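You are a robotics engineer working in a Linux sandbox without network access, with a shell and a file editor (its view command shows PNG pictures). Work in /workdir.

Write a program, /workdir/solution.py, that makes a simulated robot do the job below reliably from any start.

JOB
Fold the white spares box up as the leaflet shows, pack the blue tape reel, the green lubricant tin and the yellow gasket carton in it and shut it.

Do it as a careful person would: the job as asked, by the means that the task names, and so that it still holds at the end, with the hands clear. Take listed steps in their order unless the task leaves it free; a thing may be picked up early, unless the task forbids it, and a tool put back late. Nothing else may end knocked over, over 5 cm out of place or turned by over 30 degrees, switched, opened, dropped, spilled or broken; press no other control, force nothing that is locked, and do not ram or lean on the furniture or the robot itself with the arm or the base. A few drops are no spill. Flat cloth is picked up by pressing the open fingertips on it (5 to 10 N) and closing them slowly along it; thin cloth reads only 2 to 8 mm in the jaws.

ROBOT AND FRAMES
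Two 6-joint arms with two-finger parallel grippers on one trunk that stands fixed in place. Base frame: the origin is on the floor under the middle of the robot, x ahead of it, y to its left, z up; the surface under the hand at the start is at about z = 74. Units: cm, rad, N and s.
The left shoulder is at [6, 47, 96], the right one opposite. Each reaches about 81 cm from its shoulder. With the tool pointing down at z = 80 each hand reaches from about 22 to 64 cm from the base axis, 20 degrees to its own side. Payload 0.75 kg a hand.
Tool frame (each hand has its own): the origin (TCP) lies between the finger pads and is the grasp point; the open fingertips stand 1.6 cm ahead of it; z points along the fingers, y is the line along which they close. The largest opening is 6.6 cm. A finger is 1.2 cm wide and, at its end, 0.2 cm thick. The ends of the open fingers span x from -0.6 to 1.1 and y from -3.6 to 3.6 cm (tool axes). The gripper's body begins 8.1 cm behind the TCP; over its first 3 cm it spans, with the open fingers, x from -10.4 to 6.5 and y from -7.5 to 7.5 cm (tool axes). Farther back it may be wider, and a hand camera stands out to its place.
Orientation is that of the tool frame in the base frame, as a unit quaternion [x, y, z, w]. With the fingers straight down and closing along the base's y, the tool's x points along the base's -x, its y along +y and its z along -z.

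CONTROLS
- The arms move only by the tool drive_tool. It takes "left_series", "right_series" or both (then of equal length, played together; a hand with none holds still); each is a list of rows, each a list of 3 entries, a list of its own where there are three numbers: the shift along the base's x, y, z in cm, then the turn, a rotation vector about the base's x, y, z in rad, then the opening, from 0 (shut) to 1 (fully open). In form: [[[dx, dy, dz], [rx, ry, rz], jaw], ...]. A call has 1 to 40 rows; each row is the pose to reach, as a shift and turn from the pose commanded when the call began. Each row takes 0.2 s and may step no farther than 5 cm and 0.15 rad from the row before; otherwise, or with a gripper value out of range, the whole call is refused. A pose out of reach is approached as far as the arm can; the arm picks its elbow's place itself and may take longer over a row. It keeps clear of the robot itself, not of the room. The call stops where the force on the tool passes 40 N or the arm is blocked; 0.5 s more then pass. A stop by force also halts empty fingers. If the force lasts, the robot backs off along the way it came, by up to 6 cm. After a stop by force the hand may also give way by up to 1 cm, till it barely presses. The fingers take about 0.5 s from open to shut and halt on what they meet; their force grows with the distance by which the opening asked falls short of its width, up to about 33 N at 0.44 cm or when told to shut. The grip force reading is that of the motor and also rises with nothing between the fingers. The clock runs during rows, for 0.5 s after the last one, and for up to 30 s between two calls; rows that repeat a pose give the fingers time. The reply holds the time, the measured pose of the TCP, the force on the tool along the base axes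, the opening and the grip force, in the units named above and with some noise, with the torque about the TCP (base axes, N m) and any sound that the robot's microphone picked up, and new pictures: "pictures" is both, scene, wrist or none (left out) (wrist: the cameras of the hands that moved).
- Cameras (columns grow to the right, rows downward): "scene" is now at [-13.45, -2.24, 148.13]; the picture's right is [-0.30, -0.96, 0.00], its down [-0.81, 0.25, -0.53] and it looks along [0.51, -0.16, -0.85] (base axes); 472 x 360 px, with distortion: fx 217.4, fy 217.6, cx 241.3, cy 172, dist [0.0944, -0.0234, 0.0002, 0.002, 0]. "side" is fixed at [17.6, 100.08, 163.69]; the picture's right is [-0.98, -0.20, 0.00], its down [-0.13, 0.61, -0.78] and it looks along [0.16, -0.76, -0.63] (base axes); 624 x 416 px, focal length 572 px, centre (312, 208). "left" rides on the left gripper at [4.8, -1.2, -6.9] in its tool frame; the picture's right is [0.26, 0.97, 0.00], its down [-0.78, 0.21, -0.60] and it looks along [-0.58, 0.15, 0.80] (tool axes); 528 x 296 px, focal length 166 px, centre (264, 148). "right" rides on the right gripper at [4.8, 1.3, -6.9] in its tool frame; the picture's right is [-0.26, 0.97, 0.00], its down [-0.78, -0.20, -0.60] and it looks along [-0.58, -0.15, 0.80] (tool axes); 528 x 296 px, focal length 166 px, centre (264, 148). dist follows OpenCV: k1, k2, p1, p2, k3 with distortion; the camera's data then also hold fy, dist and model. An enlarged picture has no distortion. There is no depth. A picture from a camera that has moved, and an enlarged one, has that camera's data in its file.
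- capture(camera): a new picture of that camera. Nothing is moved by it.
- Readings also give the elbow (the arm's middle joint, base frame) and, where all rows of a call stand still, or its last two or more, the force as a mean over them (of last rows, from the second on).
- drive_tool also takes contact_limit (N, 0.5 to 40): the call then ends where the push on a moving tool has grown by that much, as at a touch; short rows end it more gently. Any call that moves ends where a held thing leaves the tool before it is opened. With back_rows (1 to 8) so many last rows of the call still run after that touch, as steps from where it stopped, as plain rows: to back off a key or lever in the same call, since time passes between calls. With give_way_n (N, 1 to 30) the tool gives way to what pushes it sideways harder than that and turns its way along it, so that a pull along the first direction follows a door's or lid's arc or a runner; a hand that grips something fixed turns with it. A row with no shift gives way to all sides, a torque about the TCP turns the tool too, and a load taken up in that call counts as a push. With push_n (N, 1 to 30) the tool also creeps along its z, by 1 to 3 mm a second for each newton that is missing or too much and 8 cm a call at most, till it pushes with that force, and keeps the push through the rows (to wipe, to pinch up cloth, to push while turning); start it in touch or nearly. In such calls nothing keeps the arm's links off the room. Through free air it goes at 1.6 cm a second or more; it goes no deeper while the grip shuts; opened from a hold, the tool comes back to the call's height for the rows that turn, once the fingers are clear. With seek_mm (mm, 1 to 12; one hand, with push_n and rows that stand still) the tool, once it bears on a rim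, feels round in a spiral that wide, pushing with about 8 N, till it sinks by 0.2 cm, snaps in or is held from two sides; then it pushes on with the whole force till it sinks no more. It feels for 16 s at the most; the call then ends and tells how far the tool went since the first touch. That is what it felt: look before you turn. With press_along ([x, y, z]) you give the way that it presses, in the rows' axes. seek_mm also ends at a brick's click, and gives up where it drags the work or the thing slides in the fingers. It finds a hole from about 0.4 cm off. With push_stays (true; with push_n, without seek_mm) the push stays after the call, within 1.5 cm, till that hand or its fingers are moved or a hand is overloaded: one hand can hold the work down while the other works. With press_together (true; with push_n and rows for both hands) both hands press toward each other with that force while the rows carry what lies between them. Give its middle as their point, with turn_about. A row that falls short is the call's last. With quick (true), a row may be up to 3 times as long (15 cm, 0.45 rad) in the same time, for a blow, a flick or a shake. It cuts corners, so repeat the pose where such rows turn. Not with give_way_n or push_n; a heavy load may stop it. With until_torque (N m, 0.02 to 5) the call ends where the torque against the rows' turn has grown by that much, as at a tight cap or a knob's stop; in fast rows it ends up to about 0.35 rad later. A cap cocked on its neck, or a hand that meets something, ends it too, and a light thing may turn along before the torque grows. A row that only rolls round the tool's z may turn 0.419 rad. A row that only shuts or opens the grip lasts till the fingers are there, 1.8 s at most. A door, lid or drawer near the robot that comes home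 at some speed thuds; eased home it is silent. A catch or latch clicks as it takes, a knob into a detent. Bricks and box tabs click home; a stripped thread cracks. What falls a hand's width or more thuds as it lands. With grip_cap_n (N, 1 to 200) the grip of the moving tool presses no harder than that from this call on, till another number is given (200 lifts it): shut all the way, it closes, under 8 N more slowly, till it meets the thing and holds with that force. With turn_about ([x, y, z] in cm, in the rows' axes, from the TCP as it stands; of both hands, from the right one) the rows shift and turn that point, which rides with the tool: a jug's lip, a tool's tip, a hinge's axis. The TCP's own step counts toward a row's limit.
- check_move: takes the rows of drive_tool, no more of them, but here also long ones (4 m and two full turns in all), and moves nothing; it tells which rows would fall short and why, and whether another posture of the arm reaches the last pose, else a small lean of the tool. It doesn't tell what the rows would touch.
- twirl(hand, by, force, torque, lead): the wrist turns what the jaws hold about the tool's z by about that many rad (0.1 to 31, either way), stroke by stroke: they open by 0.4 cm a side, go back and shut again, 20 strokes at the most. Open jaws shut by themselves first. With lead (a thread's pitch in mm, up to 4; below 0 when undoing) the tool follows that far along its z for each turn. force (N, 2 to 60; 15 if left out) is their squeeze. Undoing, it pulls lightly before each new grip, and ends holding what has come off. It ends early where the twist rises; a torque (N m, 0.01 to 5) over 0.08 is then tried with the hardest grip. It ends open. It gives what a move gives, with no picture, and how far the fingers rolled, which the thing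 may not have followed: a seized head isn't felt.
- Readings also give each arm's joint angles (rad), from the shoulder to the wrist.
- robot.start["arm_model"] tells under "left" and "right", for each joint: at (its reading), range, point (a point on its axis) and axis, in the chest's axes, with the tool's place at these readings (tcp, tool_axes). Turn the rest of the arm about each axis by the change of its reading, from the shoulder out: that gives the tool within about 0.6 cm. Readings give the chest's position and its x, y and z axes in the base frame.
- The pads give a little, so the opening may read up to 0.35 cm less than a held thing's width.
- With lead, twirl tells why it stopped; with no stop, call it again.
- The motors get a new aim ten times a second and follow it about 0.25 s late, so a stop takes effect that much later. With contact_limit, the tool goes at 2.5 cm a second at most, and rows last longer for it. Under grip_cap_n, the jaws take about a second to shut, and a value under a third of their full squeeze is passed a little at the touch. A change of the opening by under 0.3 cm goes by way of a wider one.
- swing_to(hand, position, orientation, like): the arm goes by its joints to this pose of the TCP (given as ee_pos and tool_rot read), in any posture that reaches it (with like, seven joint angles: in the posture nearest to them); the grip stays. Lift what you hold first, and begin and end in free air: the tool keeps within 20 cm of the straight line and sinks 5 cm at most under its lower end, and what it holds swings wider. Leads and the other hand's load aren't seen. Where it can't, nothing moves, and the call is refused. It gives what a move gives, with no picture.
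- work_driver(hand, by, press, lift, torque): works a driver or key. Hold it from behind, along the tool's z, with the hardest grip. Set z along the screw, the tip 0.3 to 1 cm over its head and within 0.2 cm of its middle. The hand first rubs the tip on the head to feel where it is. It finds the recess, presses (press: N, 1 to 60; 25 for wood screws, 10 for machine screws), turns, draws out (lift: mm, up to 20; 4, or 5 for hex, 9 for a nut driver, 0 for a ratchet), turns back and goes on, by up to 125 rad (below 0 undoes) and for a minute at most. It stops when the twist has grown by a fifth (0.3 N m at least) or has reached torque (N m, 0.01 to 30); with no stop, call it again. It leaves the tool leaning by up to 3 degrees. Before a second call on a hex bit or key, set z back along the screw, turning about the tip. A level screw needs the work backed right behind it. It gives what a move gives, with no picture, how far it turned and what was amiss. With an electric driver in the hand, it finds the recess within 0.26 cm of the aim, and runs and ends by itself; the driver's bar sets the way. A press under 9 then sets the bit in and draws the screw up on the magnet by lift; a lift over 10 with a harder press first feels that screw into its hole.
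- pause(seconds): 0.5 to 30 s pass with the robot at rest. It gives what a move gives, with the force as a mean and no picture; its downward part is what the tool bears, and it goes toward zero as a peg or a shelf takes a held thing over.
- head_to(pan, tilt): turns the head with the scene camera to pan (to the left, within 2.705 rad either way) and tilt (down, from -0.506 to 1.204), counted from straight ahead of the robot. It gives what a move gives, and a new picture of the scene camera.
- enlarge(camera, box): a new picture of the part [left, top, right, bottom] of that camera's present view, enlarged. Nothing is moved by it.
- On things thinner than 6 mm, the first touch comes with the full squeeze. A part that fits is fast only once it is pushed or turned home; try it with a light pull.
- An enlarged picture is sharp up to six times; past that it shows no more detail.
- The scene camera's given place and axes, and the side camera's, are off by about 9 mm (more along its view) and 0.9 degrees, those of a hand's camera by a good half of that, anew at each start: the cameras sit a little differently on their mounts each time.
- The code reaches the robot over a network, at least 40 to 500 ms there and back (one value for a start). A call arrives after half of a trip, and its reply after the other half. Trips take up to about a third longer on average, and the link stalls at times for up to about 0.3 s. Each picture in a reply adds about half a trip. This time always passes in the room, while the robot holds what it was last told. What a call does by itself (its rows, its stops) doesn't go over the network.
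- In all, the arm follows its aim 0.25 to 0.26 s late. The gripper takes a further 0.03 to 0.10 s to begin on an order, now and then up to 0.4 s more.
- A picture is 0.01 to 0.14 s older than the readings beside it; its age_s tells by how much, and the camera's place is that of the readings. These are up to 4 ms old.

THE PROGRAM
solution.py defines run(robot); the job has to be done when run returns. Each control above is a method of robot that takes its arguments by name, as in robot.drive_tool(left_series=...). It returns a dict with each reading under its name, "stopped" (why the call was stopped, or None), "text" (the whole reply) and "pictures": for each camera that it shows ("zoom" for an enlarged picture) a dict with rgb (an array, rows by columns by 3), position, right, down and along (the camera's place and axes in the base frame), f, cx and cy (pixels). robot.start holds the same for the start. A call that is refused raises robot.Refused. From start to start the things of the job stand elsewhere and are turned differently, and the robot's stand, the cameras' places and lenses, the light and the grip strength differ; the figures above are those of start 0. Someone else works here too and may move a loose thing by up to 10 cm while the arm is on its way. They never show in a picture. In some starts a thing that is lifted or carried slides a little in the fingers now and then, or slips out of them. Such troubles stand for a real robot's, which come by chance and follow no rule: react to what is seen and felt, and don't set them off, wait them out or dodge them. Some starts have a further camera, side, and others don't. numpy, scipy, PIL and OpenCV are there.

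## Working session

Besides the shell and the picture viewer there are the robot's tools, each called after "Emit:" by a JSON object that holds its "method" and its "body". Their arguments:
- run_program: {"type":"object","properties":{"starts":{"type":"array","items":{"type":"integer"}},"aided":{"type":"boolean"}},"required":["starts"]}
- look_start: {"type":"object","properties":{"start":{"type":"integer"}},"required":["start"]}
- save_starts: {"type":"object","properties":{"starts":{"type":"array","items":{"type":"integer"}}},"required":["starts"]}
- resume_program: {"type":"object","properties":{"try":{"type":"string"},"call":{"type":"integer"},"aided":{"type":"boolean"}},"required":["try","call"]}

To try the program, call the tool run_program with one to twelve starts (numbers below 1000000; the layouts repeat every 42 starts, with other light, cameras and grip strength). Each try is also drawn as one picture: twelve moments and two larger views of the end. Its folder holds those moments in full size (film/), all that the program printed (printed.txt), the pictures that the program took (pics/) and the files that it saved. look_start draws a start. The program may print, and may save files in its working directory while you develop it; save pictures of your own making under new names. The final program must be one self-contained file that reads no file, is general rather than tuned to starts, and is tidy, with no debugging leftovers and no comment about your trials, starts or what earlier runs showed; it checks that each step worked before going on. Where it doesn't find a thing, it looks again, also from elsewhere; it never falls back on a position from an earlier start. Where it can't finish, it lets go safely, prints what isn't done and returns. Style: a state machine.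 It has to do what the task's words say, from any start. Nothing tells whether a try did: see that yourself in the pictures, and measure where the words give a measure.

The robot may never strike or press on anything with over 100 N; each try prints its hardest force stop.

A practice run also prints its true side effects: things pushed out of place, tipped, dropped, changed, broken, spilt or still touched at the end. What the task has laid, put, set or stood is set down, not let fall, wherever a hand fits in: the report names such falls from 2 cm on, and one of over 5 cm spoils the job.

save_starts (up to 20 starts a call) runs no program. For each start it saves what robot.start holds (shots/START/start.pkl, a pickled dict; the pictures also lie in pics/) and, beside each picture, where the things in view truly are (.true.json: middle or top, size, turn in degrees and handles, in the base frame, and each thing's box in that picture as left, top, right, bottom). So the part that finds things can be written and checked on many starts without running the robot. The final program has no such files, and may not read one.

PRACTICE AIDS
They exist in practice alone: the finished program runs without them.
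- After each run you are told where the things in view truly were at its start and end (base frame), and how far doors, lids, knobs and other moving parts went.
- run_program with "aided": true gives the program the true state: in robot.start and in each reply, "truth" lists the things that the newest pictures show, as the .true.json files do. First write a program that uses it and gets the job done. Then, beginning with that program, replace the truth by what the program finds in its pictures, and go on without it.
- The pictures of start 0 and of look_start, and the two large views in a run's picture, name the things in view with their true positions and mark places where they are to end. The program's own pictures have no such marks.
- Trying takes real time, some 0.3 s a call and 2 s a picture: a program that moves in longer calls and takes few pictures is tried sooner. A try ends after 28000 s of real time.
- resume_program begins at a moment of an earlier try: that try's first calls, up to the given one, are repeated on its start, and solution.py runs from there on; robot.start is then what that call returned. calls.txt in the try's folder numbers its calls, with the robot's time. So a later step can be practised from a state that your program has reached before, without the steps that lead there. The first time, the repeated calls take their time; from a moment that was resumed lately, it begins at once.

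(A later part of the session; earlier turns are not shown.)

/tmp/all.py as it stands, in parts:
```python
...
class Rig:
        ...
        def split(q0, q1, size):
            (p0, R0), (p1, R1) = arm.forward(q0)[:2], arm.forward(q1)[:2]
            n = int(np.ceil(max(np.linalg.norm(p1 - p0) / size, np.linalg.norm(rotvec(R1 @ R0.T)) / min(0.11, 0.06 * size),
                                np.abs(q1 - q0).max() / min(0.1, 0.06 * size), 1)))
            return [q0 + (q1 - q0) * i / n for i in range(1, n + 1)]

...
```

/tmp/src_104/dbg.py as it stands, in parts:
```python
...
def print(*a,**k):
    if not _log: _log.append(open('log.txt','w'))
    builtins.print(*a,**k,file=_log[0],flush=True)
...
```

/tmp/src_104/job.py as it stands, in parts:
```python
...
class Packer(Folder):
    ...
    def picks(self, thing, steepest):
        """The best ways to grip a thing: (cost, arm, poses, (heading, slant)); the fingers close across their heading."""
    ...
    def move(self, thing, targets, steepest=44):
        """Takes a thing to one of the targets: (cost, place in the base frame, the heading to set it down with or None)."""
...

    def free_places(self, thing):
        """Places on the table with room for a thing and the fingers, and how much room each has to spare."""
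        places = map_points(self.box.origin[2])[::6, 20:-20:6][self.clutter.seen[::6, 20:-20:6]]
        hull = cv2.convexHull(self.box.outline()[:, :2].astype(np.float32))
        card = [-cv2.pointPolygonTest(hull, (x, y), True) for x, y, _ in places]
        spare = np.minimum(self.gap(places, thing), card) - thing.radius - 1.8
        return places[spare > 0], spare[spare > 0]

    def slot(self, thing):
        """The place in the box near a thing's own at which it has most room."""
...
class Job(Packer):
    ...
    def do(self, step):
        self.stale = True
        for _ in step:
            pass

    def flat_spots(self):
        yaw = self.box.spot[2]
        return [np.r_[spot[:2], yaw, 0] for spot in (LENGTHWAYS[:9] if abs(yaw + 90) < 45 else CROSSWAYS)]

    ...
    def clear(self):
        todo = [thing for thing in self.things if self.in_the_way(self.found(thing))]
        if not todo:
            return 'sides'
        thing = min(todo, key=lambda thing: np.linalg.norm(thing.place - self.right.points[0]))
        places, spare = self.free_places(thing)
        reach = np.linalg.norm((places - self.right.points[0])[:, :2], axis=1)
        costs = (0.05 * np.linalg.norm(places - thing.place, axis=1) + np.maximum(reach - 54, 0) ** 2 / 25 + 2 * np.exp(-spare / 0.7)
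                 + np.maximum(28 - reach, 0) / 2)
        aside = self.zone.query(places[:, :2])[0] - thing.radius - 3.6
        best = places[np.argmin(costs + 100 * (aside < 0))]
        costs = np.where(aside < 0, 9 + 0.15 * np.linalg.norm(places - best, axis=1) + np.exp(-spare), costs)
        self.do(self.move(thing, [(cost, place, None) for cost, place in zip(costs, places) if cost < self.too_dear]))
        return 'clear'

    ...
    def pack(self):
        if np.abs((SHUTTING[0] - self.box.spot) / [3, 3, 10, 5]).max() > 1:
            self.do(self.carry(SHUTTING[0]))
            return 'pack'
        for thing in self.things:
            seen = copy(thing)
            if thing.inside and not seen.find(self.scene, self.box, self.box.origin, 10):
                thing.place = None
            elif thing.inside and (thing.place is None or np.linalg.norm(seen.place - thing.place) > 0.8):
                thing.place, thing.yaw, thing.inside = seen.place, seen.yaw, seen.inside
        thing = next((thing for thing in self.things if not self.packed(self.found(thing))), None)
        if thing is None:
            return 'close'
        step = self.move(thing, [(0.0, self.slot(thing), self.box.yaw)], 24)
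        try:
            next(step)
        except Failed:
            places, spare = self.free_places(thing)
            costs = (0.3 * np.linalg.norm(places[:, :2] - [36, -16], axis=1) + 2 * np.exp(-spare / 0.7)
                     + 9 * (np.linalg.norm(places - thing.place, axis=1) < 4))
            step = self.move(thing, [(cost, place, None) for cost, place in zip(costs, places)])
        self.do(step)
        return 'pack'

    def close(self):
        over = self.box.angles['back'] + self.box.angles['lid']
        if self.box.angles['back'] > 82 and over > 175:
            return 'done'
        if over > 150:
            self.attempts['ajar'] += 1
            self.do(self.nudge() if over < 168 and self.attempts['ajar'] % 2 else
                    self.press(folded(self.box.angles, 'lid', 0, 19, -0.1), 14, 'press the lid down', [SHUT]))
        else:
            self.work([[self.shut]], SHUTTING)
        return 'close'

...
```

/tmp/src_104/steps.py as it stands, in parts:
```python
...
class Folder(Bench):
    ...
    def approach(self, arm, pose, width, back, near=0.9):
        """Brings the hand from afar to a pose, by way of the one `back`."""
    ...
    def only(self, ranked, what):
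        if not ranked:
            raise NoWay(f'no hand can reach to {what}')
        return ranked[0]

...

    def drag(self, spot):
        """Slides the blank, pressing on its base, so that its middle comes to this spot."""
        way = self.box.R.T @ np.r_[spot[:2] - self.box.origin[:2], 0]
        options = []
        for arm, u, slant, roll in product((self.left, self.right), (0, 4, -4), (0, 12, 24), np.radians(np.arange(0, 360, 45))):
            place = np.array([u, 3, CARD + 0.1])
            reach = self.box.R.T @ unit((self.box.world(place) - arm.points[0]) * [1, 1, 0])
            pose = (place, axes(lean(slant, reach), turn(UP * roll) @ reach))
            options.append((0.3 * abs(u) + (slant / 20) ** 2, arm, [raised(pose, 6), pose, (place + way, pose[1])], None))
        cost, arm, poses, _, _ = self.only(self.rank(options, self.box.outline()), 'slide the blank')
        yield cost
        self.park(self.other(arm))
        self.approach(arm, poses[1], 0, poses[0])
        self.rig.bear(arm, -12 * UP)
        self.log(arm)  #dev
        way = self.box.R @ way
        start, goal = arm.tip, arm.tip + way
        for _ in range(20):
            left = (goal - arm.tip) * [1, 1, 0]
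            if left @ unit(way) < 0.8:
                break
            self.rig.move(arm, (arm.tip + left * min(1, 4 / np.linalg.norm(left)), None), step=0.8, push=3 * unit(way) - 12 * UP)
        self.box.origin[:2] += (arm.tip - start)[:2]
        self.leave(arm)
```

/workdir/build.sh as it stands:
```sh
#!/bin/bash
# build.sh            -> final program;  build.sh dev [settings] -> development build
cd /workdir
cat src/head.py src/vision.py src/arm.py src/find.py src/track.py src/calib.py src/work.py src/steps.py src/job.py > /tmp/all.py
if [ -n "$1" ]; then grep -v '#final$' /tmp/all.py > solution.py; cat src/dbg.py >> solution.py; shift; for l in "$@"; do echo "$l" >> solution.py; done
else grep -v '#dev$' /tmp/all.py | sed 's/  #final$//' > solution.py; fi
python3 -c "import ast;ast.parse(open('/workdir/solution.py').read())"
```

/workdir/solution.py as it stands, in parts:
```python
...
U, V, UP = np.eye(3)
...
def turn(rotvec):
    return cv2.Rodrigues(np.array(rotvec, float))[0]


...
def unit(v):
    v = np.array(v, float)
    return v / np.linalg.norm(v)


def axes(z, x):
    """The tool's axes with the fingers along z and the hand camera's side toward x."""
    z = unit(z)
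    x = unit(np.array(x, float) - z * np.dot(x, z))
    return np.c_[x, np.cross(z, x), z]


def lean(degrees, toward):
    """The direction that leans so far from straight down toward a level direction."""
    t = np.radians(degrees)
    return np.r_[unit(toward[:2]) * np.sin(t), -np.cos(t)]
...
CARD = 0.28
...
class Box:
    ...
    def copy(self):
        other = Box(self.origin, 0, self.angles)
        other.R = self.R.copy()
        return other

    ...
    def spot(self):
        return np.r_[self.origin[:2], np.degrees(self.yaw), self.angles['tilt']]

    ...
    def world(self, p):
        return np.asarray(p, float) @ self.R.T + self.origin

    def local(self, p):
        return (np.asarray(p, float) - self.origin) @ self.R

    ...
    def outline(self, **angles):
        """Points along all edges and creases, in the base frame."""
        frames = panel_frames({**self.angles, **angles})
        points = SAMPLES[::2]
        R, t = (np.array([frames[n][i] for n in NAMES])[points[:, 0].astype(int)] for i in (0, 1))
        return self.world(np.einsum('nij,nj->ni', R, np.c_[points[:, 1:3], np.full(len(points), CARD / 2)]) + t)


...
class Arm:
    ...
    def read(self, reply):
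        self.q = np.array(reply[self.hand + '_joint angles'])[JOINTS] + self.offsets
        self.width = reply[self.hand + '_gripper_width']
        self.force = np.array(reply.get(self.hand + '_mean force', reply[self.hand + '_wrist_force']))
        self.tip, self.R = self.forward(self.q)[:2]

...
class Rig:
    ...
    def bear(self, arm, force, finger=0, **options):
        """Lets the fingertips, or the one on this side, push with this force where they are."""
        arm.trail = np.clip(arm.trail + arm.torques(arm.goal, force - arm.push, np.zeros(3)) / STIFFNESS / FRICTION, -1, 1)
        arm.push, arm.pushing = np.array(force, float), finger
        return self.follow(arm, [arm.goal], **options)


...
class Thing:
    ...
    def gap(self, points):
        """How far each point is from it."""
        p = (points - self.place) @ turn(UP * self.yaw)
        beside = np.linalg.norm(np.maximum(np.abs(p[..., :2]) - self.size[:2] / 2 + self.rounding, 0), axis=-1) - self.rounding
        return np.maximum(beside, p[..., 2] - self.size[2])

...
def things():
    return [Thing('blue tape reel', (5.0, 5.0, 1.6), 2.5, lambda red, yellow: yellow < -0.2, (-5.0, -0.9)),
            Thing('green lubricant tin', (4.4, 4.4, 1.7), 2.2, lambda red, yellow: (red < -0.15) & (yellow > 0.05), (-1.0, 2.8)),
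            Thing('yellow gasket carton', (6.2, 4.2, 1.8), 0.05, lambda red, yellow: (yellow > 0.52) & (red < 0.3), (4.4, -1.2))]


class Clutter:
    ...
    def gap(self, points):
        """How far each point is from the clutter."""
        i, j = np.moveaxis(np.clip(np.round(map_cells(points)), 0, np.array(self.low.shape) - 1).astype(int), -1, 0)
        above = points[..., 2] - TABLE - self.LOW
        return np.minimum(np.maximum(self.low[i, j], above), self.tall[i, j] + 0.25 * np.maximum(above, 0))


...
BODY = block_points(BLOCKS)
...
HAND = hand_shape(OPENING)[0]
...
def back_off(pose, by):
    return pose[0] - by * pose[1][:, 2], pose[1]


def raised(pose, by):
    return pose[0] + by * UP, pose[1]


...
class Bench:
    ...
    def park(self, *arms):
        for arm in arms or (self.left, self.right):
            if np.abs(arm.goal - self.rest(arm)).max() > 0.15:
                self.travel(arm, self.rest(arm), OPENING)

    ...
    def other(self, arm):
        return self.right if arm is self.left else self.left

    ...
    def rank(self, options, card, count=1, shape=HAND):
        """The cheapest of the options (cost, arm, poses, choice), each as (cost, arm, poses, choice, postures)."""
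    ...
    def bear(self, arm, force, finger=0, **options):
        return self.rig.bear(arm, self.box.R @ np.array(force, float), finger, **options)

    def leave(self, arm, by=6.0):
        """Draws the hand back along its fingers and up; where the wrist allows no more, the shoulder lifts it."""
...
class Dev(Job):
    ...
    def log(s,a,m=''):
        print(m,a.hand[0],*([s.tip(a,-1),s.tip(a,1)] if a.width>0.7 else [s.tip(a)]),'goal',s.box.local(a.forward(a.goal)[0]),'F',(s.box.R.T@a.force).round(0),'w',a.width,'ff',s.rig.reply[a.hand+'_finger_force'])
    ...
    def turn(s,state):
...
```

```bash
cd /workdir; grep -B8 -A6 "STOP 223" runs/096_start51/log.txt | cut -c1-260; echo; grep -B8 -A6 "STOP 854" runs/096_start76/log.txt | cut -c1-260; echo; grep -B8 -A6 "STOP 205" runs/096_start8/log.txt | cut -c1-260; echo; grep -B8 -A14 "slipped out" runs/096_start76/log.txt | cut -c1-200
```

```text
   see 184 ([33.8, 6.3, 74.2], -79.0, 0) sideR 92 earBR -35 earFR -35
   VISION err [-0.2 -0.3 -1.3  0. ] {} 2s
== sides call 184 t 329 real 296 spot [ 34.6   5.4 -80.3   0. ]
      price None 2.4
   pair fold the sideL left [1.9 1.4 0.3 2.8] [-2  1  0] hold [ 2.5  -3.    0.43] [-0.02  0.17 -0.98] 5.0
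   prise in -0.3 z0.2 6:-0.2,8 12:-0.2,15 18:-0.8,28
   prise in -0.5 z0.3 6:-1.2,21
   prise in -1.7 z0.7 6:-0.5,13 12:0.0,11 18:0.2,16 26:0.1,24
   STOP 223 stopped in row 4 (left hand): the force on the tool passed its limit at 40 N (the readings are from after the 
[2 r4.6 0.2][15 r3.4 0.2][33 r3.3 0.2][49 r3.2 0.2][67 r3.3 0.2][84 r3.3 0.1][98 r3.1 0.1][115 r3.2 0.1][129 r3.2 0.1][146 r3.3 0.1][150 r3.4 0.1][155 r3.2 0.1] l [-1.52  2.12  6.34] [-6.16  2.12  1.68] goal [-3.92  2.    3.99] F [-2. -1.  2.] w 6.58 ff 0.0
   track 11 0 0.87
   see 244 ([33.7, 6.0, 74.1], -81.0, 0) sideL 0 earBL 0 earFL 0
   VISION err [-0.3 -0.3 -1.   0. ] {} 3s
== sides call 244 t 417 real 379 spot [ 34.4   5.1 -81.8   0. ]
      price None 2.6

   see 817 ([25.4, 8.2, 78.2], -70.0, 43) wingL 0
   VISION err [ 0.1 -0.   0.5 -0.1] {} 1s
== wings call 817 t 1793 real 1330 spot [ 23.7   7.4 -69.6  43.3]
      price None 8.0
   pair fold the wingL left [4.9 3.  1.9 4.4] [ 0  1 30] hold [ 2.3  15.7   0.43] [-0.47  0.24 -0.85] 5.0
   prise in 0.1 z0.3 6:-0.5,6 12:-1.1,37
   prise in 0.0 z0.1 6:-0.0,1 12:-1.1,34
   prise in -0.1 z0.3 6:0.0,0 12:-0.0,9 18:-0.0,17 26:-0.4,48
   STOP 854 stopped in row 4 (left hand): the force on the tool passed its limit at 40 N (the readings are from after the 
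[3 r4.3 0.2]   track 11 0 0.79
   see 863 ([25.2, 8.0, 78.2], -71.0, 43) wingL 5
   VISION err [ 0.1 -0.   0.2 -0.1] {} 0s
== wings call 863 t 1888 real 1390 spot [ 23.5   7.3 -70.4  43.2]
      price None 8.5
   lift wingL left 0.2 [-6.8  16.7   0.28] 1 0

[34 r3.3 0.2][45 r3.3 0.2][59 r3.3 0.2][76 r3.4 0.2][97 r3.7 0.2][114 r3.8 0.1][130 r3.7 0.1][140 r3.6 0.1][146 r3.7 0.1][149 r3.7 0.1][150 r3.6 0.1][154 r3.6 0.2] r [5.89 0.08 1.54] [1.36 0.06 6.06] goal [ 3.91 -0.    3.98] F [-1.  1. 12.] w 6.39 ff 0.0
   track 11 0 0.96
   see 186 ([34.9, 5.6, 74.1], -67.0, 0) sideR 93 earBR -36 earFR -36
   VISION err [-0.1 -0.  -0.2  0. ] {} 2s
== sides call 186 t 383 real 313 spot [ 34.5   5.4 -67.7   0. ]
      price None 4.3
   pair fold the sideL left [2.7 2.1 0.3 2.6] [ -2   1 -15] hold [ 5.   -3.    0.43] [-0.17  0.02 -0.98] 5.0
   prise in -1.2 z0.8 6:-0.3,13 12:-0.1,11 18:0.0,17 26:0.3,23
   STOP 205 stopped in row 3 (left hand): the force on the tool passed its limit at 47 N (the readings are from after the 
[1 r5.2 0.2]   track 11 0 0.97
   see 214 ([34.8, 5.5, 74.2], -68.0, 0) sideL 0 earBL 0 earFL 0
   VISION err [-0.1 -0.1 -0.1  0. ] {} 3s
== sides call 214 t 446 real 365 spot [ 34.4   5.2 -68.4   0. ]
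      price None 4.2
   pair fold the sideL left [2.7 2.  0.2 2.4] [ -2   1 -15] hold [ 5.   -3.    0.43] [-0.17 -0.05 -0.98] 5.0

   see 1040 ([35.4, 2.1, 74.1], -5.0, 0) lid 0 flap 49
   VISION err [ 0.1  0.1 -0.1  0. ] {} 1s
== tuck call 1040 t 2256 real 1633 spot [35.2  2.  -5.2  0. ]
== pack call 1040 t 2256 real 1633 spot [35.2  2.  -5.2  0. ]
   move blue tape reel right 0.2 [ 39.71 -17.55  74.05] -> [30.1   1.61 74.33] spin -0.35 [ 0. -0. -1.]
   thing blue tape reel [ 39.51 -17.44  74.05] [0.13] err [-0.18 -0.15] 0 local [  6.1  -19.02  -0.  ]
 r [  6.76 -21.45   0.19] [  5.01 -16.78   0.2 ] goal [  6.09 -19.03   0.3 ] F [0. 0. 3.] w 4.98 ff 10.1
   STOP 1050 stopped in row 5 (right hand): the held thing left the tool; the commanded pose is now the measured one
Could not pack the things: the blue tape reel slipped out of the fingers
   track 11 0 0.86
   see 1055 ([35.4, 2.1, 74.1], -5.0, 0) 
   VISION err [ 0.1  0.1 -0.2  0. ] {} 0s
== pack call 1055 t 2289 real 1648 spot [35.2  2.  -5.3  0. ]
   move blue tape reel right 0.1 [ 40.06 -17.32  74.05] -> [30.12  1.57 74.33] spin 0.0 [ 0.  0. -1.]
   thing blue tape reel [ 39.65 -17.44  74.05] [0.13] err [-0.13 -0.05] 0 local [  6.25 -18.94   0.  ]
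 r [  6.16 -21.41   0.21] [  6.15 -16.34   0.21] goal [  6.24 -18.96   0.3 ] F [-3. -3.  2.] w 5.07 ff 11.6
 r [  6.44 -21.47   2.45] [  6.48 -16.4    2.46] goal [  6.25 -18.95   2.3 ] F [-0. -0. -1.] w 5.07 ff 11.2
 r [-4.89 -3.47  5.85] [-4.89  1.6   5.84] goal [-5.   -0.9   6.08] F [ 5.  9. -2.] w 5.07 ff 11.1
 r [-4.95 -3.47  2.83] [-4.94  1.6   2.85] goal [-5.   -0.9   2.88] F [1. 2. 2.] w 5.07 ff 11.0
   thing blue tape reel [29.86  0.67 74.33] [0.16] err [-0.22 -0.14] 0 local [-5.17 -1.81  0.28]
   track 11 0 0.88
   see 1081 ([35.0, 0.8, 74.1], -4.0, 0) 
   VISION err [ 0.2  0.  -0.4  0. ] {} 0s
```

```bash
cd /workdir; awk '/^== front/{p=1} /^== back/{p=0} p' runs/096_start58/log.txt | grep -v "track\|price" | sed 's/\[[-0-9. ]*\] \[[-0-9. ]*\] \[[-0-9. ]*\] \[[-0-9. ]*\]//g' | cut -c1-200; for s in 65 69 73 76 44 45 46 51 53 8 5; do echo -n "$s: "; python3 - <<E
import pickle,glob
f=sorted(glob.glob('/workdir/runs/096_start$s/look*.pkl'))[-1]
d=pickle.load(open(f,'rb')); print({k:round(d['true'][2][k]) for k in ('back','lid','flap','wingL','wingR')}, {k:round(d['got'][2][k]) for k in ('back','lid','flap')}, [k for k in ('back','lid','flap') if k in d['listed']])
E
done
```

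```text
== front call 573 t 1204 real 928 spot [33.9 12.3 -3.2  0. ]
    carry the box left 0.1 [9.08 2.5  2.19] [ 0.03  0.   -1.  ] (array([35.,  4.,  3.,  0.]), 0, 0.5)
 l [9.02 2.74 2.18] goal [9.08 2.5  2.19] F [-1.  1.  3.] w 0.21 ff 20.0
 l [10.46 -4.97  2.24] goal [10.36 -4.77  2.19] F [ 8. -7.  0.] w 0.21 ff 19.4
   see 587 ([35.4, 3.4, 74.1], 3.0, 0) 
   VISION err [ 0. -0. -0.  0.] {} 0s
== front call 587 t 1231 real 945 spot [35.1  3.6  3.4  0. ]
    carry the box left 0.7 [9.08 2.5  2.19] [ 0.03  0.   -1.  ] (array([35.,  4., 12.,  0.]), 0, 0.5)
 l [8.99 2.51 2.07] goal [9.08 2.5  2.19] F [-2.  2.  3.] w 0.21 ff 20.5
 l [8.57 4.3  2.22] goal [8.49 4.23 2.19] F [-1.  2.  1.] w 0.21 ff 19.8
   see 598 ([35.5, 3.8, 74.2], 12.0, 0) 
   VISION err [ 0.  -0.1  0.3  0. ] {} 0s
== front call 598 t 1253 real 961 spot [35.2  4.  12.4  0. ]
   pair roll the front wall right [15.4 10.7  3.7  2. ] [-3 -1  6] hold [0.   3.4  0.43] [-0.38 -0.37 -0.85] 5.0
 r [-2.99 -6.38  1.51] [-2.95 -3.74  1.51] goal [-3.   -4.72  1.45] F [-1. -1.  4.] w 2.64 ff 0.5
 r [-3.1  -6.95  2.2 ] [-3.11 -3.51  1.07] goal [-3.   -5.17  1.79] F [-4. -6.  2.] w 3.62 ff 3.4
 r [-3.31 -6.17  1.96] [-3.29 -3.52  1.14] goal [-3.   -5.17  1.79] F [-3. -6.  7.] w 2.77 ff 17.6
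lifted r [-2.72 -5.42  3.25] [-2.72 -3.42  2.65] goal [-3.3  -4.85  1.55] F [-5. -6.  9.] w 2.08 ff 20.0
   STOP 639 stopped in row 2 (right hand): the held thing left the tool; the commanded pose is now the measured one
   STOP 640 stopped in row 4 (right hand): the held thing left the tool; the commanded pose is now the measured one
   STOP 641 stopped in row 1 (right hand): the held thing left the tool; the commanded pose is now the measured one
 r [-3.22 -6.49  2.49] [-3.23 -3.36  0.96] goal [-3.   -5.06  2.04] F [-1. -2.  1.] w 3.48 ff 0.7
 r [-3.37 -4.78  2.48] [-3.38 -3.28  1.81] goal [-3.   -5.06  2.04] F [ 1.  3. 11.] w 1.64 ff 16.5
lifted r [-3.24 -5.21  2.6 ] [-3.24 -3.82  1.92] goal [-3.38 -4.03  2.15] F [-5. -6.  9.] w 1.55 ff 14.2
 r [-3.41 -5.34  1.8 ] [-3.4  -3.93  1.18] goal [-3.24 -4.52  2.26] F [ 4. -0. 24.] w 1.54 ff 14.7
 r [-3.7  -5.34  0.98] [-3.7  -3.89  0.35] goal [-3.24 -4.52  2.26] F [ 2. -3. 19.] w 1.58 ff 12.9
   see 655 ([35.0, 7.0, 74.2], 14.0, 0) sideR 91 sideL 76 earFR 90 earFL 92 front 52 top 45 inner 32
   VISION err [ 0.  -0.   0.3  0. ] {'inner': 21, 'top': -24} 2s
== front call 655 t 1362 real 1049 spot [34.8  7.2 13.6  0. ]
   pair roll the front wall right [9.2 4.5 3.7 2. ] [-3 -1  6] hold [0.   3.4  0.43] [-0.37 -0.38 -0.85] 5.0
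   STOP 681 stopped in row 1 (right hand): the held thing left the tool; the commanded pose is now the measured one
   STOP 683 stopped in row 2 (right hand): the held thing left the tool; the commanded pose is now the measured one
 r [-2.95 -6.19  1.95] [-2.95 -3.71  1.96] goal [-3.   -4.73  1.45] F [-1. -2.  2.] w 2.48 ff 2.9
 r [-3.04 -6.96  1.64] [-3.04 -3.41  1.26] goal [-3.   -5.24  1.43] F [-6. -5.  4.] w 3.57 ff 1.6
 r [-3.62 -5.66  0.77] [-3.61 -4.74  0.67] goal [-3.   -5.24  1.43] F [-3. -4.  2.] w 0.93 ff 20.0
 r [-3.7  -5.77  0.55] [-3.69 -4.84  0.46] goal [-3.62 -5.2   0.72] F [ 3.  1. 12.] w 0.93 ff 20.4
 r [-3.7  -5.71  0.54] [-3.69 -4.78  0.45] goal [-3.62 -5.2   0.72] F [ 4.  3. 11.] w 0.93 ff 12.6
   see 702 ([34.8, 8.8, 74.1], 13.0, 0) sideL 92 front 90 top 77 inner 102
   VISION err [ 0.   0.  -0.3  0. ] {'top': -31} 2s
== front call 702 t 1448 real 1109 spot [34.6  9.1 13.1  0. ]
   SOUND 707 heard: click, click
 l [ 0.02 -5.4   4.58] goal [ 0.04 -5.51  4.82] F [-0.  3. 11.] w 0.01 ff 15.5
 l [ 0.01 -5.37  4.48] goal [ 0.02 -5.4   4.58] F [ 1.  1. 17.] w 0.01 ff 15.7
 l [ 0.01 -5.37  4.48] goal [ 0.01 -5.37  4.48] F [ 2. -1. 23.] w 0.01 ff 15.6
   see 715 ([34.7, 9.0, 74.1], 13.0, 0) front 89 top 90 inner 89
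   VISION err [0.  0.1 0.1 0. ] {'top': -40, 'inner': 10} 2s
== front call 715 t 1467 real 1123 spot [34.4  9.3 12.9  0. ]
65: {'back': 87, 'lid': 94, 'flap': 86, 'wingL': 96, 'wingR': 96} {'back': 85, 'lid': 97, 'flap': 63} ['back', 'lid', 'flap']
69: {'back': 87, 'lid': 94, 'flap': 86, 'wingL': 94, 'wingR': 92} {'back': 84, 'lid': 105, 'flap': 82} ['back', 'lid', 'flap']
73: {'back': 87, 'lid': 94, 'flap': 86, 'wingL': 93, 'wingR': 91} {'back': 83, 'lid': 95, 'flap': 86} ['back', 'lid', 'flap']
76: {'back': 87, 'lid': 94, 'flap': 86, 'wingL': 92, 'wingR': 93} {'back': 85, 'lid': 102, 'flap': 59} ['back', 'lid', 'flap']
44: {'back': 87, 'lid': 94, 'flap': 85, 'wingL': 92, 'wingR': 95} {'back': 94, 'lid': 90, 'flap': 62} ['back', 'lid', 'flap']
45: {'back': 87, 'lid': 94, 'flap': 85, 'wingL': 90, 'wingR': 90} {'back': 86, 'lid': 100, 'flap': 56} ['back', 'lid', 'flap']
46: {'back': 87, 'lid': 94, 'flap': 85, 'wingL': 92, 'wingR': 95} {'back': 87, 'lid': 95, 'flap': 62} ['back', 'lid', 'flap']
51: {'back': 87, 'lid': 94, 'flap': 86, 'wingL': 92, 'wingR': 95} {'back': 96, 'lid': 88, 'flap': 61} ['back', 'lid', 'flap']
53: {'back': 87, 'lid': 94, 'flap': 85, 'wingL': 93, 'wingR': 90} {'back': 87, 'lid': 99, 'flap': 58} ['back', 'lid', 'flap']
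8: {'back': 87, 'lid': 94, 'flap': 86, 'wingL': 94, 'wingR': 96} {'back': 82, 'lid': 97, 'flap': 62} ['back', 'lid', 'flap']
5: {'back': 87, 'lid': 94, 'flap': 85, 'wingL': 93, 'wingR': 90} {'back': 86, 'lid': 108, 'flap': 95} ['back', 'lid', 'flap']
```

```bash
cd /workdir; python3 - <<'E'
p='src/steps.py'; s=open(p).read()
old=s[s.index("    def drag(self, spot):"):]
new='''    def slide(self, options, what, force, shape=HAND):
        """Presses the shut fingertips on something and draws it over the table; returns the shift in the base frame.

        An option is (cost, arm, the pose in which it presses, the shift that is wanted)."""
        options = [(cost, arm, [back_off(raised(pose, 3), 3), pose, (pose[0] + way, pose[1])], self.box.R @ way) for cost, arm, pose, way in options]
        cost, arm, poses, way, _ = self.only(self.rank(options, self.box.outline(), 1, shape), what)
        yield cost
        print('   ', what, arm.hand, round(cost, 1), poses[1][0], (self.box.R @ poses[1][1])[:, 2], way)  #dev
        self.park(self.other(arm))
        self.approach(arm, poses[1], 0, poses[0])
        self.rig.bear(arm, -force * UP)
        self.log(arm)  #dev
        start = arm.tip
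        for _ in range(20):
            left = (start + way - arm.tip) * [1, 1, 0]
            if left @ unit(way) < 0.8:
                break
            self.rig.move(arm, (arm.tip + left * min(1, 4 / np.linalg.norm(left)), None), step=0.8, push=force * (unit(way) / 4 - UP))
        shift = (arm.tip - start) * [1, 1, 0]
        self.log(arm)  #dev
        self.leave(arm)
        return shift

    def drag(self, spot):
        """Slides the blank, pressing on its base, so that its middle comes to this spot."""
        way = self.box.R.T @ np.r_[spot[:2] - self.box.origin[:2], 0]
        options = []
        for arm, u, slant, roll in product((self.left, self.right), (0, 4, -4), (0, 12, 24), np.radians(np.arange(0, 360, 45))):
            place = np.array([u, 3, CARD + 0.1])
            reach = self.box.R.T @ unit((self.box.world(place) - arm.points[0]) * [1, 1, 0])
            options.append((0.3 * abs(u) + (slant / 20) ** 2, arm, (place, axes(lean(slant, reach), turn(UP * roll) @ reach)), way))
        shift = yield from self.slide(options, 'slide the blank', 12)
        self.box.origin += shift
'''
new=new.replace("back_off(raised(pose, 3), 3)","raised(pose, 6)")
s=s.replace(old,new)
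open(p,'w').write(s)
p='src/job.py'; s=open(p).read()
s=s.replace('''    def free_places(self, thing):''','''    def fetch(self, thing):
        """Draws a thing nearer that lies too far off to be gripped."""
        options = []
        for arm, slant, side, short, swerve in product((self.left, self.right), (34, 44, 50), (1, -1), (0, 0.6, 1.2), (0, 0.6, -0.6)):
            reach = self.box.R.T @ unit((thing.place - arm.points[0]) * [1, 1, 0])
            pose = (self.box.local(thing.place) + (thing.size[2] + 0.4) * UP - short * reach, axes(lean(slant, reach), side * reach))
            way = -7 * turn(UP * swerve) @ reach
            spare = self.gap((thing.place + self.box.R @ way)[None], thing)[0] - thing.radius
            options.append((2 * short + abs(swerve) + np.exp(2 - spare), arm, pose, way))
        yield from self.slide(options, 'fetch the ' + thing.name, 6, BODY)
        thing.place = None

    def free_places(self, thing):''')
old=s[s.index("        step = self.move(thing, [(0.0, self.slot(thing), self.box.yaw)], 24)"):s.index("    def close(self):")]
new='''        places, spare = self.free_places(thing)
        costs = (0.3 * np.linalg.norm(places[:, :2] - [36, -16], axis=1) + 2 * np.exp(-spare / 0.7)
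                 + 9 * (np.linalg.norm(places - thing.place, axis=1) < 4))
        self.do_first(self.move(thing, [(0.0, self.slot(thing), self.box.yaw)], 24),
                      self.move(thing, [(cost, place, None) for cost, place in zip(costs, places)]), self.fetch(thing))
        return 'pack'

'''
s=s.replace(old,new)
s=s.replace('''    def flat_spots(self):''','''    def do_first(self, step, *others):
        """Does the first of the steps for which there is a way."""
        try:
            next(step)
        except NoWay:
            if not others:
                raise
            return self.do_first(*others)
        self.do(step)

    def flat_spots(self):''')
s=s.replace('''        self.do(self.move(thing, [(cost, place, None) for cost, place in zip(costs, places) if cost < self.too_dear]))''','''        self.do(self.move(thing, [(cost, place, None) for cost, place in zip(costs, places) if cost < self.too_dear]))''')
open(p,'w').write(s)
E
./build.sh dev; cat > /tmp/t5.py <<'E'
import sys,types,glob,os,json,pickle,time
import numpy as np
src=open('/workdir/solution.py').read(); os.chdir('/tmp'); m=types.ModuleType('sol'); sys.modules['sol']=m; exec(src,m.__dict__)
import builtins; m.print=builtins.print
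d='/workdir/runs/096_start58'
s,_=pickle.load(open(f'{d}/ck0946.pkl','rb')); s.clutter,s.zone,sc=pickle.load(open(d+'/base.pkl','rb'))
t=s.things[1]; p0=t.place.copy()
for dx in (1,0,-1,-2,-3,-4,-5,-6,-7):
  t.place=p0+[dx,0,0]
  for s.too_dear in (25,225):
    try: c=next(s.fetch(t))
    except m.Failed as e: c=None
    print(dx,round(np.linalg.norm((t.place-s.left.points[0])[:2]),1),s.too_dear,c,[(round(p[0],1),p[1].hand,p[3][1]) for p in s.picks(t,44)][:3])
E
python3 /tmp/t5.py; grep -h "prise in" runs/09[456]*/log.txt | sed 's/.*prise in/prise in/' | awk '{print $3}' | sort -n | uniq -c
```

```text
1 75.1 25 14.683313746256552 []
1 75.1 225 14.683313746256552 []
0 74.3 25 6.971520642181713 []
0 74.3 225 6.971520642181713 []
-1 73.5 25 5.111463257800671 []
-1 73.5 225 5.111463257800671 []
-2 72.7 25 3.5226760992883506 []
-2 72.7 225 3.5226760992883506 []
-3 71.9 25 4.312534091364528 [(np.float64(9.8), 'left', 44)]
-3 71.9 225 4.312534091364528 [(np.float64(9.8), 'left', 44), (np.float64(69.7), 'left', 44)]
-4 71.1 25 4.590107760424841 [(np.float64(8.9), 'left', 44), (np.float64(10.9), 'left', 44)]
-4 71.1 225 4.590107760424841 [(np.float64(8.9), 'left', 44), (np.float64(10.9), 'left', 44), (np.float64(84.8), 'left', 44)]
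-5 70.3 25 3.0091533060893783 [(np.float64(11.3), 'left', 34), (np.float64(9.6), 'left', 44), (np.float64(10.7), 'left', 44)]
-5 70.3 225 3.0091533060893783 [(np.float64(11.3), 'left', 34), (np.float64(9.6), 'left', 44), (np.float64(10.7), 'left', 44)]
-6 69.5 25 2.729433749557166 [(np.float64(4.9), 'left', 34), (np.float64(6.0), 'left', 34), (np.float64(23.0), 'left', 34)]
-6 69.5 225 2.729433749557166 [(np.float64(4.9), 'left', 34), (np.float64(6.0), 'left', 34), (np.float64(23.0), 'left', 34)]
-7 68.7 25 5.036888937006727 [(np.float64(4.0), 'left', 34), (np.float64(4.6), 'left', 34), (np.float64(5.3), 'left', 34)]
-7 68.7 225 5.036888937006727 [(np.float64(4.0), 'left', 34), (np.float64(4.6), 'left', 34), (np.float64(5.3), 'left', 34)]
      1 -4.2
      1 -3.9
      1 -3.7
      2 -3.5
      2 -3.4
      2 -3.3
      2 -3.2
      7 -3.1
      6 -3.0
      6 -2.9
      5 -2.8
      3 -2.7
      2 -2.6
      5 -2.5
      5 -2.3
      2 -2.2
      4 -2.1
      5 -2.0
      8 -1.9
      6 -1.8
      9 -1.7
     10 -1.6
     20 -1.5
     12 -1.4
      8 -1.3
      6 -1.2
      4 -1.1
      6 -1.0
      9 -0.9
     13 -0.8
     11 -0.7
     17 -0.6
     41 -0.5
     45 -0.4
     26 -0.3
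     48 -0.2
     32 -0.1
      4 -0.0
      6 0.0
      5 0.1
      1 0.2
      1 0.3
      1 0.5
      1 0.6
      2 0.7
      1 0.9
      1 1.3
```

```bash
cd /workdir; python3 - <<'E'
import re,glob,collections
rows=[]
for f in glob.glob('runs/09[456]*/log.txt'):
    t=open(f).read()
    for blk in t.split('\n== ')[1:]:
        ps=re.findall(r'prise in (\S+) z(\S+)((?: \d+:\S+)*)',blk)
        if not ps: continue
        sw=re.findall(r'\[(-?\d+) r(\S+) \S+\]',blk)
        ok=bool(sw) and int(sw[-1][0])>140
        name=re.search(r'pair fold the (\w+)',blk)[1]
        m=re.findall(name+r' (-?\d+)',blk.split('see')[-1]) 
        good=m and int(m[-1])>60
        i,z,r=ps[-1]
        last=r.split()[-1]; stayed=last.startswith('26') and float(last[3:].split(',')[0])>-0.7
        rows.append((name[:4],len(ps),float(i),float(z),stayed,bool(good),'passed its limit' in blk))
c=collections.defaultdict(lambda:[0,0,0])
for n,k,i,z,st,g,fs in rows:
    key=(n,'deep' if i<-1.0 else 'edge','high' if z>0.55 else 'low',st,k); c[key][0]+=g; c[key][1]+=1; c[key][2]+=fs
for k in sorted(c): print(k,c[k])
E
```

```text
('inne', 'deep', 'high', True, 1) [0, 7, 0]
('inne', 'deep', 'high', True, 2) [0, 1, 0]
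('inne', 'deep', 'low', True, 1) [0, 3, 0]
('inne', 'edge', 'low', False, 3) [0, 1, 1]
('inne', 'edge', 'low', True, 1) [0, 2, 0]
('side', 'deep', 'high', True, 1) [4, 18, 1]
('side', 'deep', 'high', True, 2) [2, 12, 0]
('side', 'deep', 'high', True, 3) [0, 11, 1]
('side', 'deep', 'low', True, 1) [16, 16, 0]
('side', 'deep', 'low', True, 2) [11, 11, 0]
('side', 'deep', 'low', True, 3) [5, 5, 0]
('side', 'edge', 'high', True, 1) [0, 3, 0]
('side', 'edge', 'low', False, 3) [1, 23, 1]
('side', 'edge', 'low', True, 1) [5, 24, 0]
('side', 'edge', 'low', True, 2) [0, 5, 1]
('side', 'edge', 'low', True, 3) [0, 2, 0]
('wing', 'deep', 'high', True, 1) [0, 24, 0]
('wing', 'deep', 'high', True, 2) [0, 5, 0]
('wing', 'deep', 'high', True, 3) [0, 2, 1]
('wing', 'deep', 'low', True, 1) [2, 3, 0]
('wing', 'deep', 'low', True, 2) [12, 18, 0]
('wing', 'deep', 'low', True, 3) [5, 5, 0]
('wing', 'edge', 'low', False, 3) [0, 6, 2]
('wing', 'edge', 'low', True, 1) [8, 23, 2]
('wing', 'edge', 'low', True, 2) [0, 4, 2]
('wing', 'edge', 'low', True, 3) [2, 5, 2]
```

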